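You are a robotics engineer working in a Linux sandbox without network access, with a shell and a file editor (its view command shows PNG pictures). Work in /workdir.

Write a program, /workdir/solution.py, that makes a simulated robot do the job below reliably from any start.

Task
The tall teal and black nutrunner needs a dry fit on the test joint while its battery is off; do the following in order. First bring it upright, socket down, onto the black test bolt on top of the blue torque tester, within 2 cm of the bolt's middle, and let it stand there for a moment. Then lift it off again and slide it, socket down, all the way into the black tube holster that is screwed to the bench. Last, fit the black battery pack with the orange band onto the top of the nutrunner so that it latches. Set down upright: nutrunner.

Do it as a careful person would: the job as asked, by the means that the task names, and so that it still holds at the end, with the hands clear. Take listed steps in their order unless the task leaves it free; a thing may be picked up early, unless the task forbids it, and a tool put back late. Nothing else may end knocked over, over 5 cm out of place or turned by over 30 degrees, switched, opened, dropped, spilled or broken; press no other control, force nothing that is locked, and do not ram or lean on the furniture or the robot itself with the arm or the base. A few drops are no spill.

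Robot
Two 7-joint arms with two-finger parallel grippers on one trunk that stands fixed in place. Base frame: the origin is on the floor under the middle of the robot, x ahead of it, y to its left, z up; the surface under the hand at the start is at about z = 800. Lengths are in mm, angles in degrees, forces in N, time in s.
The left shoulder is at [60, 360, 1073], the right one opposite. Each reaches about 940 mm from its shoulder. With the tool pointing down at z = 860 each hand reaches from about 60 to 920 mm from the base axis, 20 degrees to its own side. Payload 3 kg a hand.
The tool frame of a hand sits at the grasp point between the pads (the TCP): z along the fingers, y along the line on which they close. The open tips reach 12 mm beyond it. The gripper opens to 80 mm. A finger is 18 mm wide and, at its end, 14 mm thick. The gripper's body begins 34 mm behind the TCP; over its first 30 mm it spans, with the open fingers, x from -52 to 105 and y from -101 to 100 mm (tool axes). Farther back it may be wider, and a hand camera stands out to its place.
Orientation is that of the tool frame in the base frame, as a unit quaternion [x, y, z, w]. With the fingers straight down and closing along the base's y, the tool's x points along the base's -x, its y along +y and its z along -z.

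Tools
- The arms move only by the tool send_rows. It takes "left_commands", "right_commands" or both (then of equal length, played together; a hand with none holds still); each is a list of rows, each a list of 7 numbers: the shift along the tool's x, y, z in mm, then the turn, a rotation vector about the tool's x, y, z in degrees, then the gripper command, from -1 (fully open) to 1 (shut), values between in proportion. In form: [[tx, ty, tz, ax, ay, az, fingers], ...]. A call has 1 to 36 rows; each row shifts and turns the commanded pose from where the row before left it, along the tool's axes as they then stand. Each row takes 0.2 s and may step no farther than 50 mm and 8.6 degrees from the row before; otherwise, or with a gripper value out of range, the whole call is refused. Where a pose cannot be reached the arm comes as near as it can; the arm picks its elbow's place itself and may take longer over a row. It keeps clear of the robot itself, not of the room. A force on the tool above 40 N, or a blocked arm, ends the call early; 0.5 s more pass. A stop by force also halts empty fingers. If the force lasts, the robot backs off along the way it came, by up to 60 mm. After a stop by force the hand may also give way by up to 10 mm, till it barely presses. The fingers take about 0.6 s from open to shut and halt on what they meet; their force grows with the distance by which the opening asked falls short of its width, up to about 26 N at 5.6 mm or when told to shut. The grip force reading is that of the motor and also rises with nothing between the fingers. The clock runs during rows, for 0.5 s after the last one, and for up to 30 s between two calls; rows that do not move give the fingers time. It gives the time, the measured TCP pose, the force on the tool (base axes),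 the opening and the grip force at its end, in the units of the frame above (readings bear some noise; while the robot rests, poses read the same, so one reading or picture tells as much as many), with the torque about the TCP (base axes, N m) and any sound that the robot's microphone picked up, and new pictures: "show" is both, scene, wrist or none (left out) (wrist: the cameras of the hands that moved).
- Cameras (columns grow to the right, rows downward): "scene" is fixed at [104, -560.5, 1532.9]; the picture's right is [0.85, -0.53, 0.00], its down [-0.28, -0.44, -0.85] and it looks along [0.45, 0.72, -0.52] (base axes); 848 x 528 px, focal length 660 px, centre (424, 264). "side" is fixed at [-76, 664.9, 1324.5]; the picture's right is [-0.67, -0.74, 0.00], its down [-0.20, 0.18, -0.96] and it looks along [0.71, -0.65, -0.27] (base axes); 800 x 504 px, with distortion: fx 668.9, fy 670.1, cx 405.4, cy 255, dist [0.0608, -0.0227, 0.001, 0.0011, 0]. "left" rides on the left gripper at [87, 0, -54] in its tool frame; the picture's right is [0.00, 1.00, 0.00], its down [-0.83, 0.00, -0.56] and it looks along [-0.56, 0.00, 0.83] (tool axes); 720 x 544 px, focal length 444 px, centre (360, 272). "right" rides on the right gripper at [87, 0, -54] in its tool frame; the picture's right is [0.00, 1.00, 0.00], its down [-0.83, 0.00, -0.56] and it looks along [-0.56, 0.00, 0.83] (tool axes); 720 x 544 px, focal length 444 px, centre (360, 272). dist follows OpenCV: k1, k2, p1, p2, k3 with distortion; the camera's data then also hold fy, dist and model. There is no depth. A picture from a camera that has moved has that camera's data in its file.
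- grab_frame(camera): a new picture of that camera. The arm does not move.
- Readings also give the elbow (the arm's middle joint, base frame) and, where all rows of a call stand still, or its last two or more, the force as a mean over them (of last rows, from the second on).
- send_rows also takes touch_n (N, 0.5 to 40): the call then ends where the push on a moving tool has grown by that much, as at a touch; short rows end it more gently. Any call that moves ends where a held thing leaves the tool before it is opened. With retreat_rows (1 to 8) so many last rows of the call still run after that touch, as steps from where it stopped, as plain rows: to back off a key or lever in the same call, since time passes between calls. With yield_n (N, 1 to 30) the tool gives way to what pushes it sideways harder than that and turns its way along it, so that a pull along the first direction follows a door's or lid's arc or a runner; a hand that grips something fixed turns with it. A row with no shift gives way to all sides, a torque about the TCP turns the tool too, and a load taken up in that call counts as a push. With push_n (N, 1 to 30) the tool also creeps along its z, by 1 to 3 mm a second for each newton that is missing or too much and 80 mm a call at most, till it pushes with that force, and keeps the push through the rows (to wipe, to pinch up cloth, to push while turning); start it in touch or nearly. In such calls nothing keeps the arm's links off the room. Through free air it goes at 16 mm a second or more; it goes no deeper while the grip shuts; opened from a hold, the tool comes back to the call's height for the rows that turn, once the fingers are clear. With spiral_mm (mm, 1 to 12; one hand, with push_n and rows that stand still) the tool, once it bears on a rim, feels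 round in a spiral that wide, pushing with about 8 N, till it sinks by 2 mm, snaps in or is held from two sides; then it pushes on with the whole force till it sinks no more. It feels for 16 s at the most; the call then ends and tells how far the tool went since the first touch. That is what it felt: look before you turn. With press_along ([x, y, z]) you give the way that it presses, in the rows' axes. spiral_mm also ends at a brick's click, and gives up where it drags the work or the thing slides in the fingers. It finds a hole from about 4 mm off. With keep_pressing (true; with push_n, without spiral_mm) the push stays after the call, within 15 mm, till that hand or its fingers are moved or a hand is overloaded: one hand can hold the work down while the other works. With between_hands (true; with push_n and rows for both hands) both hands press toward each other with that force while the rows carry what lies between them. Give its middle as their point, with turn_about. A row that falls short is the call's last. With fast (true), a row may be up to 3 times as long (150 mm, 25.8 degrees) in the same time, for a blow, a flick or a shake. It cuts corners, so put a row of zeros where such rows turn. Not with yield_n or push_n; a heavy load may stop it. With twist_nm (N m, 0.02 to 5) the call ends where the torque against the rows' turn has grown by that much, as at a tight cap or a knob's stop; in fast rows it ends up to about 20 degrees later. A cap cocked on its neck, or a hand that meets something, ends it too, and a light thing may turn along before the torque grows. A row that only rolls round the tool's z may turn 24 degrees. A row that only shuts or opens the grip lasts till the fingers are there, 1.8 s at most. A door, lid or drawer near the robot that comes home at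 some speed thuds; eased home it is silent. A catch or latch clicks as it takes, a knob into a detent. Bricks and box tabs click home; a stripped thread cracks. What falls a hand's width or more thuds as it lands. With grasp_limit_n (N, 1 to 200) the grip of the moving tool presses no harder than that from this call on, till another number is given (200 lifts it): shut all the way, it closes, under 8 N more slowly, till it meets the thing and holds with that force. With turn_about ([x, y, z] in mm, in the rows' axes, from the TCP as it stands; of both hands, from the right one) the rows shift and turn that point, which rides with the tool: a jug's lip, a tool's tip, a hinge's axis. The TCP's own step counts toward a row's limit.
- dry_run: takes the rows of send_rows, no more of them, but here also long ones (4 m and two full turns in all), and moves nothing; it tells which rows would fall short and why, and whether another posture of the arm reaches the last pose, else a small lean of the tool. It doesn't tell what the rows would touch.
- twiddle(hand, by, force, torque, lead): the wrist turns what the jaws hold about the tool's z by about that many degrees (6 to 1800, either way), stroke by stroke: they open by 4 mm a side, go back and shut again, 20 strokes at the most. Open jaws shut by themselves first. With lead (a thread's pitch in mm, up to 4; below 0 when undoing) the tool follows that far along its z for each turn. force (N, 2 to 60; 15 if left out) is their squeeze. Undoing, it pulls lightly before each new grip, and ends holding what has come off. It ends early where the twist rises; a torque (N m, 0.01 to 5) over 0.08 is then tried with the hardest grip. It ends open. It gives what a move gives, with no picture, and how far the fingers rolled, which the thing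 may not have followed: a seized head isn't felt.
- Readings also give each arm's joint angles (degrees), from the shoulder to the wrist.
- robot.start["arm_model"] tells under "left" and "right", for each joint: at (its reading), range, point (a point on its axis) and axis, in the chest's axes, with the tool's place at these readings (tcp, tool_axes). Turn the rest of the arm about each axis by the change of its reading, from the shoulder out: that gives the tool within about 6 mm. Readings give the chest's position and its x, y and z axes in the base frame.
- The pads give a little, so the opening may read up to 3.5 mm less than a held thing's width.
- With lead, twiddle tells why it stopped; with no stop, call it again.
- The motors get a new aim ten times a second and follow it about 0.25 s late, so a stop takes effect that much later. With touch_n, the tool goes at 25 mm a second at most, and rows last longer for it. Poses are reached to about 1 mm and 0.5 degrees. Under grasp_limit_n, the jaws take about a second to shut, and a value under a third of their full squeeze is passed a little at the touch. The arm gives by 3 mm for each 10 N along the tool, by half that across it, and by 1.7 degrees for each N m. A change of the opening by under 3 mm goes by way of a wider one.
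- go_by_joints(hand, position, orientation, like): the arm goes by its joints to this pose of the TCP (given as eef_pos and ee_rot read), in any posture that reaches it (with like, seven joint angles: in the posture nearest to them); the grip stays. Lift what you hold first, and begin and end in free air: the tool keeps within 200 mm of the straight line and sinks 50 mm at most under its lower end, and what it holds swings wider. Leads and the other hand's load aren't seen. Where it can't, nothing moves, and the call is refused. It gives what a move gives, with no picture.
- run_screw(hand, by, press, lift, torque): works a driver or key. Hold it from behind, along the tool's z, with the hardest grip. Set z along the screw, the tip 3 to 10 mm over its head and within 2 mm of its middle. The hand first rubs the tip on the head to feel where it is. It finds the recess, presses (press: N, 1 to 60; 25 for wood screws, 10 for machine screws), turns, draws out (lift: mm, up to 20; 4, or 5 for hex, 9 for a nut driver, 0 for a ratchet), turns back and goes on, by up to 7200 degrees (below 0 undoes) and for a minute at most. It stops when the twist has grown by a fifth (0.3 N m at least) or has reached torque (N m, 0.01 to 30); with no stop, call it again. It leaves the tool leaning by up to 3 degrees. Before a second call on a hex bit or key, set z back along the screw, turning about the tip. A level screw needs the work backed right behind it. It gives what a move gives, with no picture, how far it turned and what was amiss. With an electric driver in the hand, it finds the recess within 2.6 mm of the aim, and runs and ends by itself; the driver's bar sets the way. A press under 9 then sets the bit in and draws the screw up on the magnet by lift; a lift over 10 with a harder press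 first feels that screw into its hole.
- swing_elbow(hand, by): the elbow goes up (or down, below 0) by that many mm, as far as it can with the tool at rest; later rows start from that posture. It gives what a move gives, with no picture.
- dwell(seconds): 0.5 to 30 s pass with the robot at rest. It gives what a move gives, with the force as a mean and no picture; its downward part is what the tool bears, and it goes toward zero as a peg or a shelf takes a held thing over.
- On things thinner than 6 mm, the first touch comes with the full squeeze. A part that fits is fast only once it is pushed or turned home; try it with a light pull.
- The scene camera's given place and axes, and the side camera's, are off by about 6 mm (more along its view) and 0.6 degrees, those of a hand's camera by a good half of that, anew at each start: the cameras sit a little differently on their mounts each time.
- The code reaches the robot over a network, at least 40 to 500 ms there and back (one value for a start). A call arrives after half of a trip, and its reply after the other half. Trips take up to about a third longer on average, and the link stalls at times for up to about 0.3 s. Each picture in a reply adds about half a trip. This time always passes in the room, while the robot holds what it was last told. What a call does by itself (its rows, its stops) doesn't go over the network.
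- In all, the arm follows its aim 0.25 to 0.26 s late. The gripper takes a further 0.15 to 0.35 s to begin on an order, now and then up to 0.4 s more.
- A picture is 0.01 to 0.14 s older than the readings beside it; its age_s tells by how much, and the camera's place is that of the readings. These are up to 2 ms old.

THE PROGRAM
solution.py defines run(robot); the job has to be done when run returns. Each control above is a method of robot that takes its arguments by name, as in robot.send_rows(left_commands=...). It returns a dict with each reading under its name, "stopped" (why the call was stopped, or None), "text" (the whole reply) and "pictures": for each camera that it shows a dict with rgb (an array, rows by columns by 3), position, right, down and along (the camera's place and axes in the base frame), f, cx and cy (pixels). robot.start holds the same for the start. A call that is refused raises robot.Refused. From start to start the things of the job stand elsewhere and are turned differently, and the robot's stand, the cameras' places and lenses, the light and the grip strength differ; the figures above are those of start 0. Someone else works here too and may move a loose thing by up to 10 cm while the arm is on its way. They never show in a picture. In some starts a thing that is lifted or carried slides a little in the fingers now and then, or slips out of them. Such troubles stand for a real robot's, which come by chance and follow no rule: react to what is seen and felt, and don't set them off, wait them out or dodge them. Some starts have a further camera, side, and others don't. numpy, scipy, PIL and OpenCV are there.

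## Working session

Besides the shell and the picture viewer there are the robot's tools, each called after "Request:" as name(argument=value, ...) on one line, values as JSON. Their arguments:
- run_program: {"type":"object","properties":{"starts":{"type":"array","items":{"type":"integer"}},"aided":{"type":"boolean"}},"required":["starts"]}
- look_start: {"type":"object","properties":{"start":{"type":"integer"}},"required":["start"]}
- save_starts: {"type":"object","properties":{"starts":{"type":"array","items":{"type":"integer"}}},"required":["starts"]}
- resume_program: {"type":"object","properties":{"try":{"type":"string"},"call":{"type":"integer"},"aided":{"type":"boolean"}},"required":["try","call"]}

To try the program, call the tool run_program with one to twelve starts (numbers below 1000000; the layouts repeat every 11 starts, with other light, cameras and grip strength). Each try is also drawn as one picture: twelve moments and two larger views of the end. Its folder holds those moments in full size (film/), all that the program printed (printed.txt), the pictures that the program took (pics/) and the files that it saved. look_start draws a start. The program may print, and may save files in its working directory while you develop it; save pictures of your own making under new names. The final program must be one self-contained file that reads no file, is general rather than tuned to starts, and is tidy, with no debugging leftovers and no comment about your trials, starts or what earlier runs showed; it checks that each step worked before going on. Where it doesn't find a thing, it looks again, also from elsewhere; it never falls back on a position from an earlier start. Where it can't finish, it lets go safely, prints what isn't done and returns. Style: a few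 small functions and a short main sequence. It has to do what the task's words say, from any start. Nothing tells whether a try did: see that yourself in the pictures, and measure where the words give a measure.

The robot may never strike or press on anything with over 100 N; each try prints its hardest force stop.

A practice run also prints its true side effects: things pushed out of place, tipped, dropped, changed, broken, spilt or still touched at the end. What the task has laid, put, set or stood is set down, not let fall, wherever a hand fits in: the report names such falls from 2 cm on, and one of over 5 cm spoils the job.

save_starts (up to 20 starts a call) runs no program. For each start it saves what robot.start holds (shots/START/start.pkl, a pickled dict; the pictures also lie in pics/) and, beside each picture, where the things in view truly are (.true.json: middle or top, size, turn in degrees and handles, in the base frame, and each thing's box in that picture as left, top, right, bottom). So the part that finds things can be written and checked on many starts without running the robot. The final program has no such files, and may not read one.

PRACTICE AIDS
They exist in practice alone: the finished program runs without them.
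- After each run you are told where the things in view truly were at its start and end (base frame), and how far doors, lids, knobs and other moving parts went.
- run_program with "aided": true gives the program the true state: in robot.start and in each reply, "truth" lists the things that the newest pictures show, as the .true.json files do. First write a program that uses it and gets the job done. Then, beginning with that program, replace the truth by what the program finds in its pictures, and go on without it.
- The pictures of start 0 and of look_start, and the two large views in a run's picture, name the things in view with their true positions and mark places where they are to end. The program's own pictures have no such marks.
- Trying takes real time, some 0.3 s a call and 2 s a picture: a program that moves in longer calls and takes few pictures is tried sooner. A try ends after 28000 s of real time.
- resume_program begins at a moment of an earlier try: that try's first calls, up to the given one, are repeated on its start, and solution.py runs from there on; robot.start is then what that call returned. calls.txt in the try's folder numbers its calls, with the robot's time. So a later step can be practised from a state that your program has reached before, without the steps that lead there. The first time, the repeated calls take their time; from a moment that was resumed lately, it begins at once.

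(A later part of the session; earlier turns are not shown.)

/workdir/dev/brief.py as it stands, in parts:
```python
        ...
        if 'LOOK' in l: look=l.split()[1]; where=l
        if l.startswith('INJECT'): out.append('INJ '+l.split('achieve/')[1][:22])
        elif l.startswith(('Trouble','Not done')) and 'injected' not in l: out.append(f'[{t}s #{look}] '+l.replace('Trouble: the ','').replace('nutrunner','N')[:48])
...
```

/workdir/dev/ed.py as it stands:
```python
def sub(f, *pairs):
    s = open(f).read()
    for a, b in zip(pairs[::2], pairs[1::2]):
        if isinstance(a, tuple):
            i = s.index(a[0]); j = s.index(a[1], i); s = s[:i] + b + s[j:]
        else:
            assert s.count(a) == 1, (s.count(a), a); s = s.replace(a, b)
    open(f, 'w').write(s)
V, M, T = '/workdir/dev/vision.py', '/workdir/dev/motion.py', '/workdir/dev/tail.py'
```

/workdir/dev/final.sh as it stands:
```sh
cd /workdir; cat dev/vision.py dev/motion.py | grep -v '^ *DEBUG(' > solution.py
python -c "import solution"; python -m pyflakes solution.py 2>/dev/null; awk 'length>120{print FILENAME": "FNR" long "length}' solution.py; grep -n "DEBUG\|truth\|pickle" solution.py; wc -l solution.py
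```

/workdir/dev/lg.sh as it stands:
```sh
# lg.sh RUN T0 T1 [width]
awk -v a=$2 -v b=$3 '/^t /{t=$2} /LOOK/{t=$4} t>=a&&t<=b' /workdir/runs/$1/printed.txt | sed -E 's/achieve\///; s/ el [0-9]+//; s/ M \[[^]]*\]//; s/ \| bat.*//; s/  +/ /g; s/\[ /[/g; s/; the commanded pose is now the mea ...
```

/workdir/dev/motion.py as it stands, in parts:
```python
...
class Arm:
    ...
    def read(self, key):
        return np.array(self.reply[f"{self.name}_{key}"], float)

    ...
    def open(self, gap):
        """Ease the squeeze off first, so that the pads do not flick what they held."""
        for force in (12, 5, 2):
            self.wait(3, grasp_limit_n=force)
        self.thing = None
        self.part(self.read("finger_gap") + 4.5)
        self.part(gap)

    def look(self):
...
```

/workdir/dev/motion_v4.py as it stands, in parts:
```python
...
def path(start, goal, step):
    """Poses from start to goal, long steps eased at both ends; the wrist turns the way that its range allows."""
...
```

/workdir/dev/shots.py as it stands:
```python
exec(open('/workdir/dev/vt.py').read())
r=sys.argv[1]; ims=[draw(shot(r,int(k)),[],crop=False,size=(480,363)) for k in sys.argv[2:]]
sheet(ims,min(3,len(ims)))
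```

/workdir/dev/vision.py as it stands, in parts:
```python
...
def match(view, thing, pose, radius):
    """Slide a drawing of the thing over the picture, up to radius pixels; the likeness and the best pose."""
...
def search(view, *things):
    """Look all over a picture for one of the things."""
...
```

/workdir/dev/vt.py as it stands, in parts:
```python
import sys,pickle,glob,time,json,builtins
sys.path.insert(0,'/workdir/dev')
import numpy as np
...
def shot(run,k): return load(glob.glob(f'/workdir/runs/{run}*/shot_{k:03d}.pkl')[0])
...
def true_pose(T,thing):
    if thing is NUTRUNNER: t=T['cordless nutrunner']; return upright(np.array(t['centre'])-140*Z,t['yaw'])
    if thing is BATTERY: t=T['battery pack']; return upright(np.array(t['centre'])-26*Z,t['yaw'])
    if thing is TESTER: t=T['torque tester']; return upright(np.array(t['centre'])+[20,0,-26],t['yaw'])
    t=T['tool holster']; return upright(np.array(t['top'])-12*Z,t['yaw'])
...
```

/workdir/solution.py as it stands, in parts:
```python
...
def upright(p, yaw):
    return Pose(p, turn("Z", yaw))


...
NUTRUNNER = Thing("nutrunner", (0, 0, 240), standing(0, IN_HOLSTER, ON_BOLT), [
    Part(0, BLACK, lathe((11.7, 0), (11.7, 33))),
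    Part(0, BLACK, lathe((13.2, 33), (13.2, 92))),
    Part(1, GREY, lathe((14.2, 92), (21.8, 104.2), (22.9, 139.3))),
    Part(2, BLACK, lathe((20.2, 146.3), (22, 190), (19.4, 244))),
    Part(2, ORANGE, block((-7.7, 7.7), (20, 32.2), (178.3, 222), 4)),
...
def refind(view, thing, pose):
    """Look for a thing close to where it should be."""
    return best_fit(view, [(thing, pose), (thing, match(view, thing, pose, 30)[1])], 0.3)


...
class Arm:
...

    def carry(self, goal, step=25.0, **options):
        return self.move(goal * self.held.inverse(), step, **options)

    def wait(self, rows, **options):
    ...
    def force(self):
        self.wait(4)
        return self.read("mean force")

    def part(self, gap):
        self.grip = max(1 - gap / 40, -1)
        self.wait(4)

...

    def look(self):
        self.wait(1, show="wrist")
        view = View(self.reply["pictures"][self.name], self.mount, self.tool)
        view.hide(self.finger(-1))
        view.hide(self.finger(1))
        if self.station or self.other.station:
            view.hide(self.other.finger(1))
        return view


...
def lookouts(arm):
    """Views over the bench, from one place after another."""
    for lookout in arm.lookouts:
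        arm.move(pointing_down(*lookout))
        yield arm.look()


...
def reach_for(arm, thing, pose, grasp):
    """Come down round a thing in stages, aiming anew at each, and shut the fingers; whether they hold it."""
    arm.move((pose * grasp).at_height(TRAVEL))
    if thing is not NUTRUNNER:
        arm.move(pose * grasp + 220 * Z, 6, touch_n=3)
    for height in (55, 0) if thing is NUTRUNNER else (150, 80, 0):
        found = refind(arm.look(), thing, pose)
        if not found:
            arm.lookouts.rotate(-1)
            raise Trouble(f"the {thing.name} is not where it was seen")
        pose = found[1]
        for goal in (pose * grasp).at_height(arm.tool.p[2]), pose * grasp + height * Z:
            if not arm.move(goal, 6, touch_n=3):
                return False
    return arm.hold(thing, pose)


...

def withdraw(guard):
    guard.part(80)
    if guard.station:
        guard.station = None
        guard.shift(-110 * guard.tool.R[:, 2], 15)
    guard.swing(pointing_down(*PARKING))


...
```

```bash
cd /workdir; python dev/brief.py 045 520
```

```text
== 045_start41 RETURNED ['557.4'] hold61 INJ  nut 60 [414  25] [110s #6] N is not where it was seen. hold61 p0 hold61 p-8 p-2 hold49 INJ  bat 60 [490 -90] [453s #30] battery is not where it was seen. hold49 SNAP
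== 045_start42 RETURNED ['507.9'] hold62 INJ  nut 25 [519 348] [92s #6] N is not where it was seen. hold62 p0 hold62 p-2 p-1 hold49 INJ  bat 60 [ 515 -158] [401s #28] battery is not where it was seen. hold49 SNAP
== 045_start43 RETURNED ['1192.5'] hold62 INJ  nut 25 [562  98] [105s #7] N is not where it was seen. hold62 p5 p-1 hold61 SLIP holster/lift_nutrunner/brin [262s #20] N slipped out of the left hand. down hold62 SLIP holster/lift_nutrunner/brin [380s #26] N slipped out of the left hand. down hold61 [503s #33] Trouble: a move fell short (stopped in row 6 (ri down hold61 p23 [646s #42] N slipped out of the left hand. down hold62 p32 p-2 p0 hold50 INJ  bat 60 [ 519 -195] [946s #60] battery is not where it was seen. hold49 SLIP fit_battery/carry/move [10
== 045_start44 RETURNED ['501.6'] hold61 INJ  nut 25 [407 118] hold62 p0 hold62 p-2 p0 hold49 INJ  bat 100 [ 380 -143] [371s #26] battery is not where it was seen. hold49 SNAP
== 045_start45 RETURNED ['767.3'] hold62 INJ  nut 100 [511 122] [103s #7] N is not where it was seen. [158s #12] N is not to be seen. [217s #17] N is not to be seen. [278s #22] N is not to be seen. [338s #27] N is not to be seen. [398s #32] N is not to be seen. [457s #37] N is not to be seen. [517s #42] N is not to be seen. [576s #47] N is not to be seen. [634s #52] N is not to be seen. [695s #57] N is not to be seen. [755s #62] N is not to be seen. [767s #62] Not done: stand the N on the test bolt. [767s #62] Not done: slide the N into the holster
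== 045_start46 RETURNED ['733.6'] hold62 INJ  nut 100 [370  91] [106s #6] N is not where it was seen. hold62 SLIP dry_fit/bring/carry/move [199s #14] N slipped out of the left hand. down hold61 p5 p-1 hold62 p33 p-1 p0 hold50 INJ  bat 100 [ 469 -242] [613s #43] battery is not where it was seen. hold49 SNAP
== 045_start47 RETURNED ['590.4'] hold62 INJ  nut 100 [421 -43] [105s #6] N is not where it was seen. hold62 p0 hold62 p-2 p-1 hold49 INJ  bat 100 [ 431 -150] [447s #30] battery is not where it was seen. hold49 SNAP
== 045_start48 RETURNED ['567.4'] hold62 INJ  nut 100 [408 395] [98s #6] N is not where it was seen. hold62 p-1 hold62 p-2 p-1 hold50 INJ  bat 100 [396 -46] [453s #32] battery is not where it was seen. hold50 SNAP
== 045_start49 RETURNED ['714.1'] hold62 INJ  nut 60 [542 127] [118s #6] N is not where it was seen. hold62 p0 hold62 p-1 p19 p-3 hold49 INJ  bat 100 [607 -36] [458s #29] battery is not where it was seen. hold49 SLIP fit_battery/carry/move [517s #35] battery slipped out of the left hand. hold49 SLIP fit_battery/carry/move [585s #41] battery slipped out of the left hand. hold50 SNAP
== 045_start50 RETURNED ['590.3'] hold61 INJ  nut 25 [468 -14] [106s #6] N is not where it was seen. hold61 p1 hold61 p0 p0 hold49 INJ  bat 100 [ 422 -119] [469s #31] battery is not where it was seen. hold49 SNAP
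== 045_start51 RETURNED ['501.1'] hold62 INJ  nut 25 [423 180] [91s #6] N is not where it was seen. hold62 p0 hold62 p34 p-1 p6 p-1 hold50 INJ  bat 25 [ 468 -172] hold50 SNAP
```

```bash
cd /workdir; sh dev/lg.sh 045_start45 40 120 200; python dev/shots.py 045_start45 4 5 6 7 8 9; sh dev/lg.sh 045_start43 625 660 330
```

```text
t 42.5 look_round/move [701.1 302.2 1161.8] yaw -90 F [0.5 0.2 0. ] gap 79.9 0.1 
 LOOK 3 t 43.5 look_round | cor [606.0, 155.0, 940.0] -34.0 0
t 49.4 look_round/move [617.3 62.9 1158.3] yaw 55 F [-0. 0.3 0.1] gap 79.9 0.1 
 LOOK 4 t 50.3 look_round | cor [606.0, 155.0, 940.0] -34.0 0
 cal torque tester [700.1 124.4 801.6] yaw -90.1 tilt 0.0 [81. 96. 82. 95. 94.]
 cal holster [720.3 269.5 801.8] yaw -0.2 tilt 0.0 [98. 100. 100. 99. 99.]
t 54.9 dry_fit/lift_nutrunner/take_hold/reach_for/move [605.7 152.1 1170.4] yaw -33 F [0.1 0.2 -0.2] gap 79.9 0.0 
 LOOK 5 t 55.9 dry_fit/take_hold/take_hold/reach_for | cor [606.0, 155.0, 940.0] -34.0 0
 fit nutrunner 0.81 0.47 [605.6 154.5 801.5] yaw -33.7 tilt 0.0
t 58.8 dry_fit/lift_nutrunner/take_hold/reach_for/move [606.9 155. 1170.4] yaw -34 F [-0.2 0.2 0.1] gap 79.9 0.0 
t 62.8 dry_fit/lift_nutrunner/take_hold/reach_for/move [605.1 154.3 1117.6] yaw -34 F [0.1 0.2 0.3] gap 79.9 0.0 
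 LOOK 6 t 63.8 dry_fit/take_hold/take_hold/reach_for | cor [606.0, 155.0, 940.0] -34.0 0
 fit nutrunner 0.82 0.59 [605.3 154.4 801.8] yaw -34.0 tilt 0.0
t 66.6 dry_fit/lift_nutrunner/take_hold/reach_for/move [606.7 156.2 1116.4] yaw -34 F [0.2 -0.1 -0.1] gap 79.9 0.1 
t 70.6 dry_fit/lift_nutrunner/take_hold/reach_for/move [605.5 155.6 1062.4] yaw -34 F [0.2 0.2 -0.1] gap 79.9 0.0 
t 72.7 dry_fit/lift_nutrunner/take_hold/reach_for/hold/wait [605.5 155.5 1062.4] yaw -34 F [-0. 0.1 0.2] gap 62.0 21.7 
INJECT nut 100 [511 122]
t 74.5 dry_fit/take_hold/shift/move [605.5 155.5 1062.4] yaw -34 F [0.5 -0.4 -2.7] gap 62.0 21.8 
t 79.0 dry_fit/take_hold/carry/move [511.2 122.1 1066.8] yaw -31 F [1.2 1.4 0.2] gap 62.3 22.0 
t 80.5 dry_fit/take_hold/shift/move [512. 122.7 1066.8] yaw -31 F [0.8 1.9 -0.6] gap 62.3 21.7 STOP ['stopped in row 3 (left hand): touch'] 
t 82.0 dry_fit/lift_nutrunner/let_go/force/wait [511.8 122.5 1066.8] yaw -31 F [1. 0.9 0. ] gap 62.3 21.6 
t 83.3 dry_fit/lift_nutrunner/let_go/open/wait [511.6 122.3 1066.8] yaw -31 F [0.7 0.7 0.2] gap 62.2 11.0 
t 84.7 dry_fit/lift_nutrunner/let_go/open/wait [511.7 122.6 1066.8] yaw -31 F [0.7 0.6 -0.1] gap 62.7 4.3 
t 86.0 dry_fit/lift_nutrunner/let_go/open/wait [511.2 122. 1067. ] yaw -31 F [0.6 0.6 0.2] gap 62.5 2.9 
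t 88.8 dry_fit/lift_nutrunner/take_hold/open/part/wait [511.3 122.1 1066.8] yaw -31 F [0.1 0.1 0. ] gap 71.0 0.1 
t 90.5 dry_fit/lift_nutrunner/take_hold/open/part/wait [511.3 122.1 1066.8] yaw -31 F [0.1 -0.3 -0.1] gap 79.8 0.0 
t 92.1 dry_fit/lift_nutrunner/rise/part/wait [511.3 122.1 1066.8] yaw -31 F [0.1 0.1 0.1] gap 79.8 0.1 
t 94.8 dry_fit/take_hold/rise/move [510.7 121.6 1169.1] yaw -31 F [-0.1 0.1 0. ] gap 79.8 0.1 
t 99.0 lift_nutrunner/take_hold/move [617.3 63.4 1158.4] yaw 55 F [0.1 0.2 -0. ] gap 79.8 0.0 
t 103.4 dry_fit/lift_nutrunner/take_hold/reach_for/move [607.6 152.5 1169.9] yaw -33 F [-0.1 0.2 0.1] gap 79.8 0.1 
 LOOK 7 t 104.3 dry_fit/take_hold/take_hold/reach_for | cor [582.0, -44.0, 843.0] 18.0 77
 fit nutrunner 0.23 0.12 [602.8 163.9 800.7] yaw -29.6 tilt 0.0
Trouble: the nutrunner is not where it was seen.
t 106.1 rise/part/wait [607.6 152.5 1169.8] yaw -33 F [-0.1 -0.2 -0.1] gap 79.8 0.1 
t 108.7 clear_hand/rise/move [607.6 152.5 1169.8] yaw -33 F [-0.2 -0.1 0. ] gap 79.8 0.0 
t 114.8 dry_fit/find/lookouts/move [650. 120.3 1271. ] yaw 180 F [-0.2 0.3 -0. ] gap 79.8 0.1 
 LOOK 8 t 115.8 lift_nutrunner/find/lookouts | cor [582.0, -44.0, 843.0] 18.0 77
 fit nutrunner 0.47 0.29 [715.8 194.8 804.8] yaw -0.2 tilt 0.0
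t 628.4 bring/carry/move [699.1 174.1 1167.3] yaw -23 F [0. 0.1 -8.6] gap 61.9 23.1 | other F [0.3 0. -0.5] gap 46.3 [31 36 7 84 128 40 -140]
 LOOK 41 t 629.3 holster/bring/look_at_load | cor [699.0, 174.0, 1048.0] -24.0 0
 near 0.92 0 [697.6 174. 907.1] yaw -23.5 tilt 0.4
 held [28.3 -0.4 258.8] 0.66
t 632.0 bring/carry/move [699.8 174.3 1168.7] yaw -24 F [-0.3 0. -8.5] gap 61.9 23.5 | other F [0.1 -0.3 0.1] gap 46.3 [31 36 7 84 130 39 -142]
t 634.5 holster/bring/carry/move [718.8 220.6 1164.7] yaw -24 F [-0.3 -0.2 -8.6] gap 61.9 23.1 | other F [-0.4 -0.6 0.2] gap 46.3 [34 45 6 69 126 34 -136]
 LOOK 42 t 635.4 lower_into/bring/look_at_load | cor [720.0, 220.0, 1045.0] -24.0 0
 near 0.88 0 [719.9 219.7 904.3] yaw -23.6 tilt 0.3
 held [28.5 -0.1 258.8] 0.31
t 638.1 holster/bring/carry/move [720.1 219.6 1164.3] yaw -24 F [0.2 -0.2 -8.2] gap 61.9 22.9 | other F [0.1 0.9 -0.1] gap 46.3 [35 45 6 69 126 34 -136]
t 642.6 holster/shift/move/move [719.2 219.8 1138.9] yaw -24 F [0.2 0.1 -8.6] gap 61.9 23.1 | other F [-0.1 0.7 -1.5] gap 46.3 [34 47 7 69 127 36 -138]
t 643.8 holster/shift/move/move [719.6 220.1 1143.5] yaw -24 F [0.5 0.6 0.9] gap 65.6 0.1 STOP ['stopped in row 2 (left hand): touch'] | other F [-2. -0.4 -9.5] gap 46.9 [34 47 6 69 127 35 -138]
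 probe [1.7 -0.1 23. ]
t 646.3 holster/bring/carry/move [718.8 220.2 1159.7] yaw -24 F [0.3 0.2 0.1] gap 0.0 15.7 | other F [0.1 -0.2 -8.2] gap 48.2 [34 45 7 69 126 34 -136]
Trouble: the nutrunner slipped out of the left hand.
t 648.4 catch/hold/wait [719.1 220.8 1098.8] yaw 66 F [0. -0. -8.4] gap 47.6 21.9 [34 45 7 69 126 34 -137]
t 651.0 catch/shift/move [718.8 219.8 1185.2] yaw -24 F [-0.1 0.2 -0.1] gap 0.0 16.6 
t 653.0 catch/part/wait [718.3 219.7 1185. ] yaw -24 F [0. -0. 0.1] gap 79.9 0.1 
t 655.6 catch/put_down/move [719.6 220.5 1143.7] yaw 66 F [-0.2 0.1 -8.2] gap 47.6 21.6 | other F [-0.6 -0.2 0.9] gap 79.9 [35 42 6 68 122 32 -131]
t 659.5 catch/put_down/move [514.5 96.9 1143. ] yaw 70 F [0.2 0.2 -8.5] gap 42.5 22.6 | other F [0.5 0. 1. ] gap 79.9 [29 0 10 128 137 48 -148]
```

View /workdir/pics/a.png

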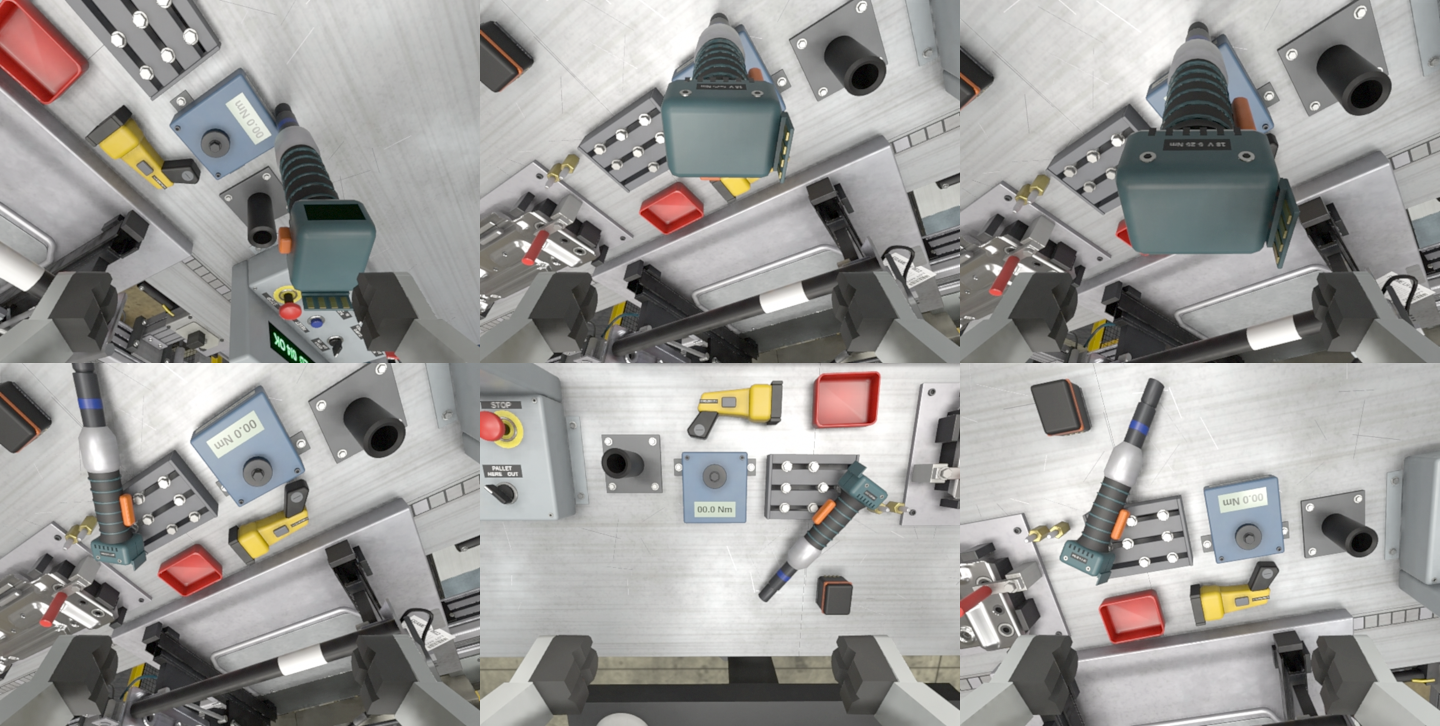

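```bash
cd /workdir; grep -h "left the tool" runs/04[0-5]*/printed.txt | grep fit_battery | sed -E 's/achieve\///; s/ el [0-9]+//; s/ M \[[^]]*\]//; s/ F \[[^]]*\]//; s/  +/ /g' | cut -c1-150; echo; python dev/brief.py 045_start43 900 | cut -c500-; echo; grep -hE "^ +near" runs/045*/printed.txt | awk '{print $2, $3}' | sort -n | head -8 | tr '\n' ';'; echo; grep -hE "^ +fit " runs/045*/printed.txt | awk '{s=($2=="torque")?$4:$3; l=($2=="torque")?$5:$4; if (s>0.5&&s<0.75) print $2,s,l}' | sort | uniq -c | head -40
```

```text
t 317.2 fit_battery/carry/move [ 479.9 -200.7 897. ] yaw -0 gap 0.0 16.1 STOP ['stopped in row 9 (left hand): the held thing left the tool; the comman
t 346.3 fit_battery/carry/move [597. -7.9 896.8] yaw 44 gap 0.0 27.5 STOP ['stopped in row 11 (left hand): the held thing left the tool; the commanded
t 415.8 fit_battery/carry/move [602.7 -1. 895.7] yaw 47 gap 0.0 27.0 STOP ['stopped in row 8 (left hand): the held thing left the tool; the commanded 
t 547.0 fit_battery/carry/move [565.5 94.5 997.7] yaw -117 gap 0.1 25.5 STOP ['stopped in row 8 (left hand): the held thing left the tool; the command
t 620.8 fit_battery/carry/move [ 564. 95.7 1149.7] yaw -117 gap 0.0 26.1 STOP ['heard: thud', 'stopped in row 15 (left hand): the held thing left the 
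t 686.0 fit_battery/carry/move [585.7 95.1 887.8] yaw 28 gap 0.1 25.8 STOP ['stopped in row 9 (left hand): the held thing left the tool; the commanded
t 754.0 fit_battery/carry/move [564.6 95.7 887.7] yaw 63 gap 0.0 25.9 STOP ['stopped in row 10 (left hand): the held thing left the tool; the commande
t 356.8 fit_battery/lift_battery/carry/move [558.4 97.6 903.8] yaw 53 gap 0.0 27.8 STOP ['stopped in row 12 (left hand): the held thing left the tool;
t 593.5 fit_battery/lift_battery/carry/move [514.3 45.8 899.6] yaw 63 gap 0.0 9.9 STOP ['stopped in row 16 (left hand): the held thing left the tool; 
t 314.3 fit_battery/lift_battery/carry/move [514. 77.5 895.1] yaw 63 gap 0.3 16.8 STOP ['stopped in row 14 (left hand): the held thing left the tool; 
t 1015.4 fit_battery/carry/move [ 513.1 94.6 1085.2] yaw -113 gap 0.0 18.6 STOP ['heard: thud', 'stopped in row 12 (left hand): the held thing left th
t 1083.4 fit_battery/carry/move [ 515.2 97.6 1162.6] yaw -114 gap 0.0 15.5 STOP ['heard: thud', 'stopped in row 17 (left hand): the held thing left th
t 517.3 fit_battery/carry/move [602. -34.9 887.3] yaw -9 gap 0.0 25.3 STOP ['stopped in row 9 (left hand): the held thing left the tool; the commanded
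t 585.2 fit_battery/carry/move [ 565. 145.5 1159.2] yaw 67 gap 0.0 19.8 STOP ['heard: thud', 'stopped in row 17 (left hand): the held thing left the t

here it was seen. hold49 SLIP fit_battery/carry/move [1015s #66] battery slipped out of the left hand. hold49 SLIP fit_battery/carry/move [1083s #72] battery slipped out of the left hand. hold50 SNAP

0.77 75;0.77 79;0.77 81;0.77 83;0.77 83;0.78 56;0.78 58;0.78 60;
      1 battery 0.52 0.70
      1 battery 0.57 0.55
      1 battery 0.62 0.83
      1 battery 0.72 0.80
      1 battery 0.74 0.79
      1 nutrunner 0.51 0.34
      1 nutrunner 0.52 0.27
      1 nutrunner 0.53 0.26
      1 nutrunner 0.53 0.32
      1 nutrunner 0.54 0.27
      1 nutrunner 0.54 0.34
      1 nutrunner 0.58 0.36
      1 nutrunner 0.62 0.24
      1 nutrunner 0.62 0.31
      1 nutrunner 0.62 0.32
      1 nutrunner 0.74 0.57
      1 torque 0.59 0.49
```

```bash
cd /workdir; cat > /tmp/a.py <<'E'
import glob,re,numpy as np
R=[]
for f in sorted(glob.glob('/workdir/runs/04[1-5]*/printed.txt')):
    L=open(f).read().split('\n'); look=None
    for l in L:
        if 'LOOK' in l: look=l
        m=re.match(r' +fit (nutrunner|battery) ([\d.]+) ([-\d.]+) \[(.*)\] yaw ([-\d.]+) tilt ([\d.]+)',l)
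        if m and look:
            k='cor' if m[1][0]=='n' else 'bat'
            t=re.search(k+r' \[(.*?)\] ([-\d.]+) (\d+)',look)
            if not t or int(t[3])>5: continue
            tp=np.array(eval(t[1])); p=np.array(m[4].split(),float)
            R.append((k,'reach' if 'reach_for' in look else 'search',float(m[2]),float(m[3]),round(np.linalg.norm(p[:2]-tp[:2]),1),round((float(m[5])-float(t[2])+180)%360-180),f.split('/')[3],look.split()[1]))
for k in ('cor','bat'):
    for w in ('reach','search'):
        S=[r for r in R if r[:2]==(k,w)]
        good=[r for r in S if r[4]<(5 if w=='reach' else 15) and (abs(r[5])<8 or k=='bat')]; bad=[r for r in S if r not in good]
        print(k,w,len(good),'good support',np.percentile([r[2] for r in good],[0,2,10,50]).round(2),'like',np.percentile([r[3] for r in good],[0,2,10,50]).round(2)) if good else 0
        print('   bad',[r[2:] for r in bad if r[2]>.55])
E
python /tmp/a.py | sed 's/np.float64//g'
```

```text
cor reach 185 good support [0.46 0.77 0.8  0.84] like [0.35 0.4  0.44 0.51]
   bad [(0.69, 0.34, (0.7), 180, '042_start20', '10'), (0.65, 0.33, (0.3), 180, '042_start20', '11')]
cor search 58 good support [0.75 0.76 0.81 0.92] like [0.49 0.5  0.57 0.68]
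   bad [(0.78, 0.51, (0.7), 180, '042_start20', '9'), (0.62, 0.32, (286.8), 138, '045_start41', '7'), (0.62, 0.31, (298.2), 130, '045_start46', '7'), (0.58, 0.36, (338.3), -29, '045_start47', '7'), (0.62, 0.24, (249.7), 36, '045_start50', '7')]
bat reach 177 good support [0.62 0.86 0.95 0.97] like [0.63 0.7  0.78 0.83]
   bad []
bat search 12 good support [0.69 0.7  0.74 0.81] like [0.74 0.74 0.75 0.79]
   bad [(0.57, 0.55, (551.4), 167, '045_start46', '44')]
```

```bash
cd /workdir; cat > /tmp/e.py <<'E'
import sys; sys.path.insert(0,'/workdir/dev')
from ed import *
sub(M, 'return self.read("mean force")','return self.read("contact_force" if self.reply["stopped"] else "mean force")',
'''def withdraw(guard):
''','''def withdraw(guard):
    """Take the right hand off the nutrunner, if it is there, and park it."""
''',
'''    def part(self, gap):
''','''    def part(self, gap):
        """Set the fingers a gap apart."""
''',
'''    def carry(self, goal, step=25.0, **options):
''','''    def carry(self, goal, step=25.0, **options):
        """Move the held thing to a pose."""
''',
'''    def look(self):
''','''    def look(self):
        """A new view, with the fingers masked out."""
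''',
'''            arm.lookouts.rotate(-1)
''','''            arm.lookouts.rotate(-1)  # The next search begins from another place.
''')
E
python /tmp/e.py; cat > /tmp/a.py <<'E'
exec(open('/workdir/dev/vt.py').read())
v=shot('042_start20',9); print(true_pose(v.T,NUTRUNNER).yaw); f=search(v,NUTRUNNER)
for k in (10,11):
    v=shot('042_start20',k); refind(v,NUTRUNNER,true_pose(v.T,NUTRUNNER)*upright(0*Z,180))
E
python /tmp/a.py; sh dev/final.sh; python - <<'E'
import ast,re
s=open('/workdir/solution.py').read(); t=ast.parse(s)
names=[n.name for n in ast.walk(t) if isinstance(n,(ast.FunctionDef,ast.ClassDef))]+[n.id for a in t.body if isinstance(a,ast.Assign) for x in a.targets for n in ast.walk(x) if isinstance(n,ast.Name)]
print('unused',[n for n in names if len(re.findall(r'\b'+n+r'\b',s))<2 and not n.startswith('__')])
print('longest',sorted(((n.end_lineno-n.lineno+1,n.name) for n in ast.walk(t) if isinstance(n,ast.FunctionDef)),reverse=True)[:5])
E
```

```text
-19.999999999999986
   fit nutrunner 0.91 0.60 [563.99 141.32 799.06] yaw -21.2 tilt 0.0
   fit nutrunner 0.91 0.70 [563.86 141.69 799.  ] yaw -20.4 tilt 0.0
   fit nutrunner 0.90 0.74 [564.27 141.44 799.06] yaw -20.3 tilt 0.0
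899 solution.py
unused ['run', 'X']
longest [(27, 'fit'), (26, 'look_round'), (24, 'outline'), (22, 'match'), (17, 'put_down')]
```

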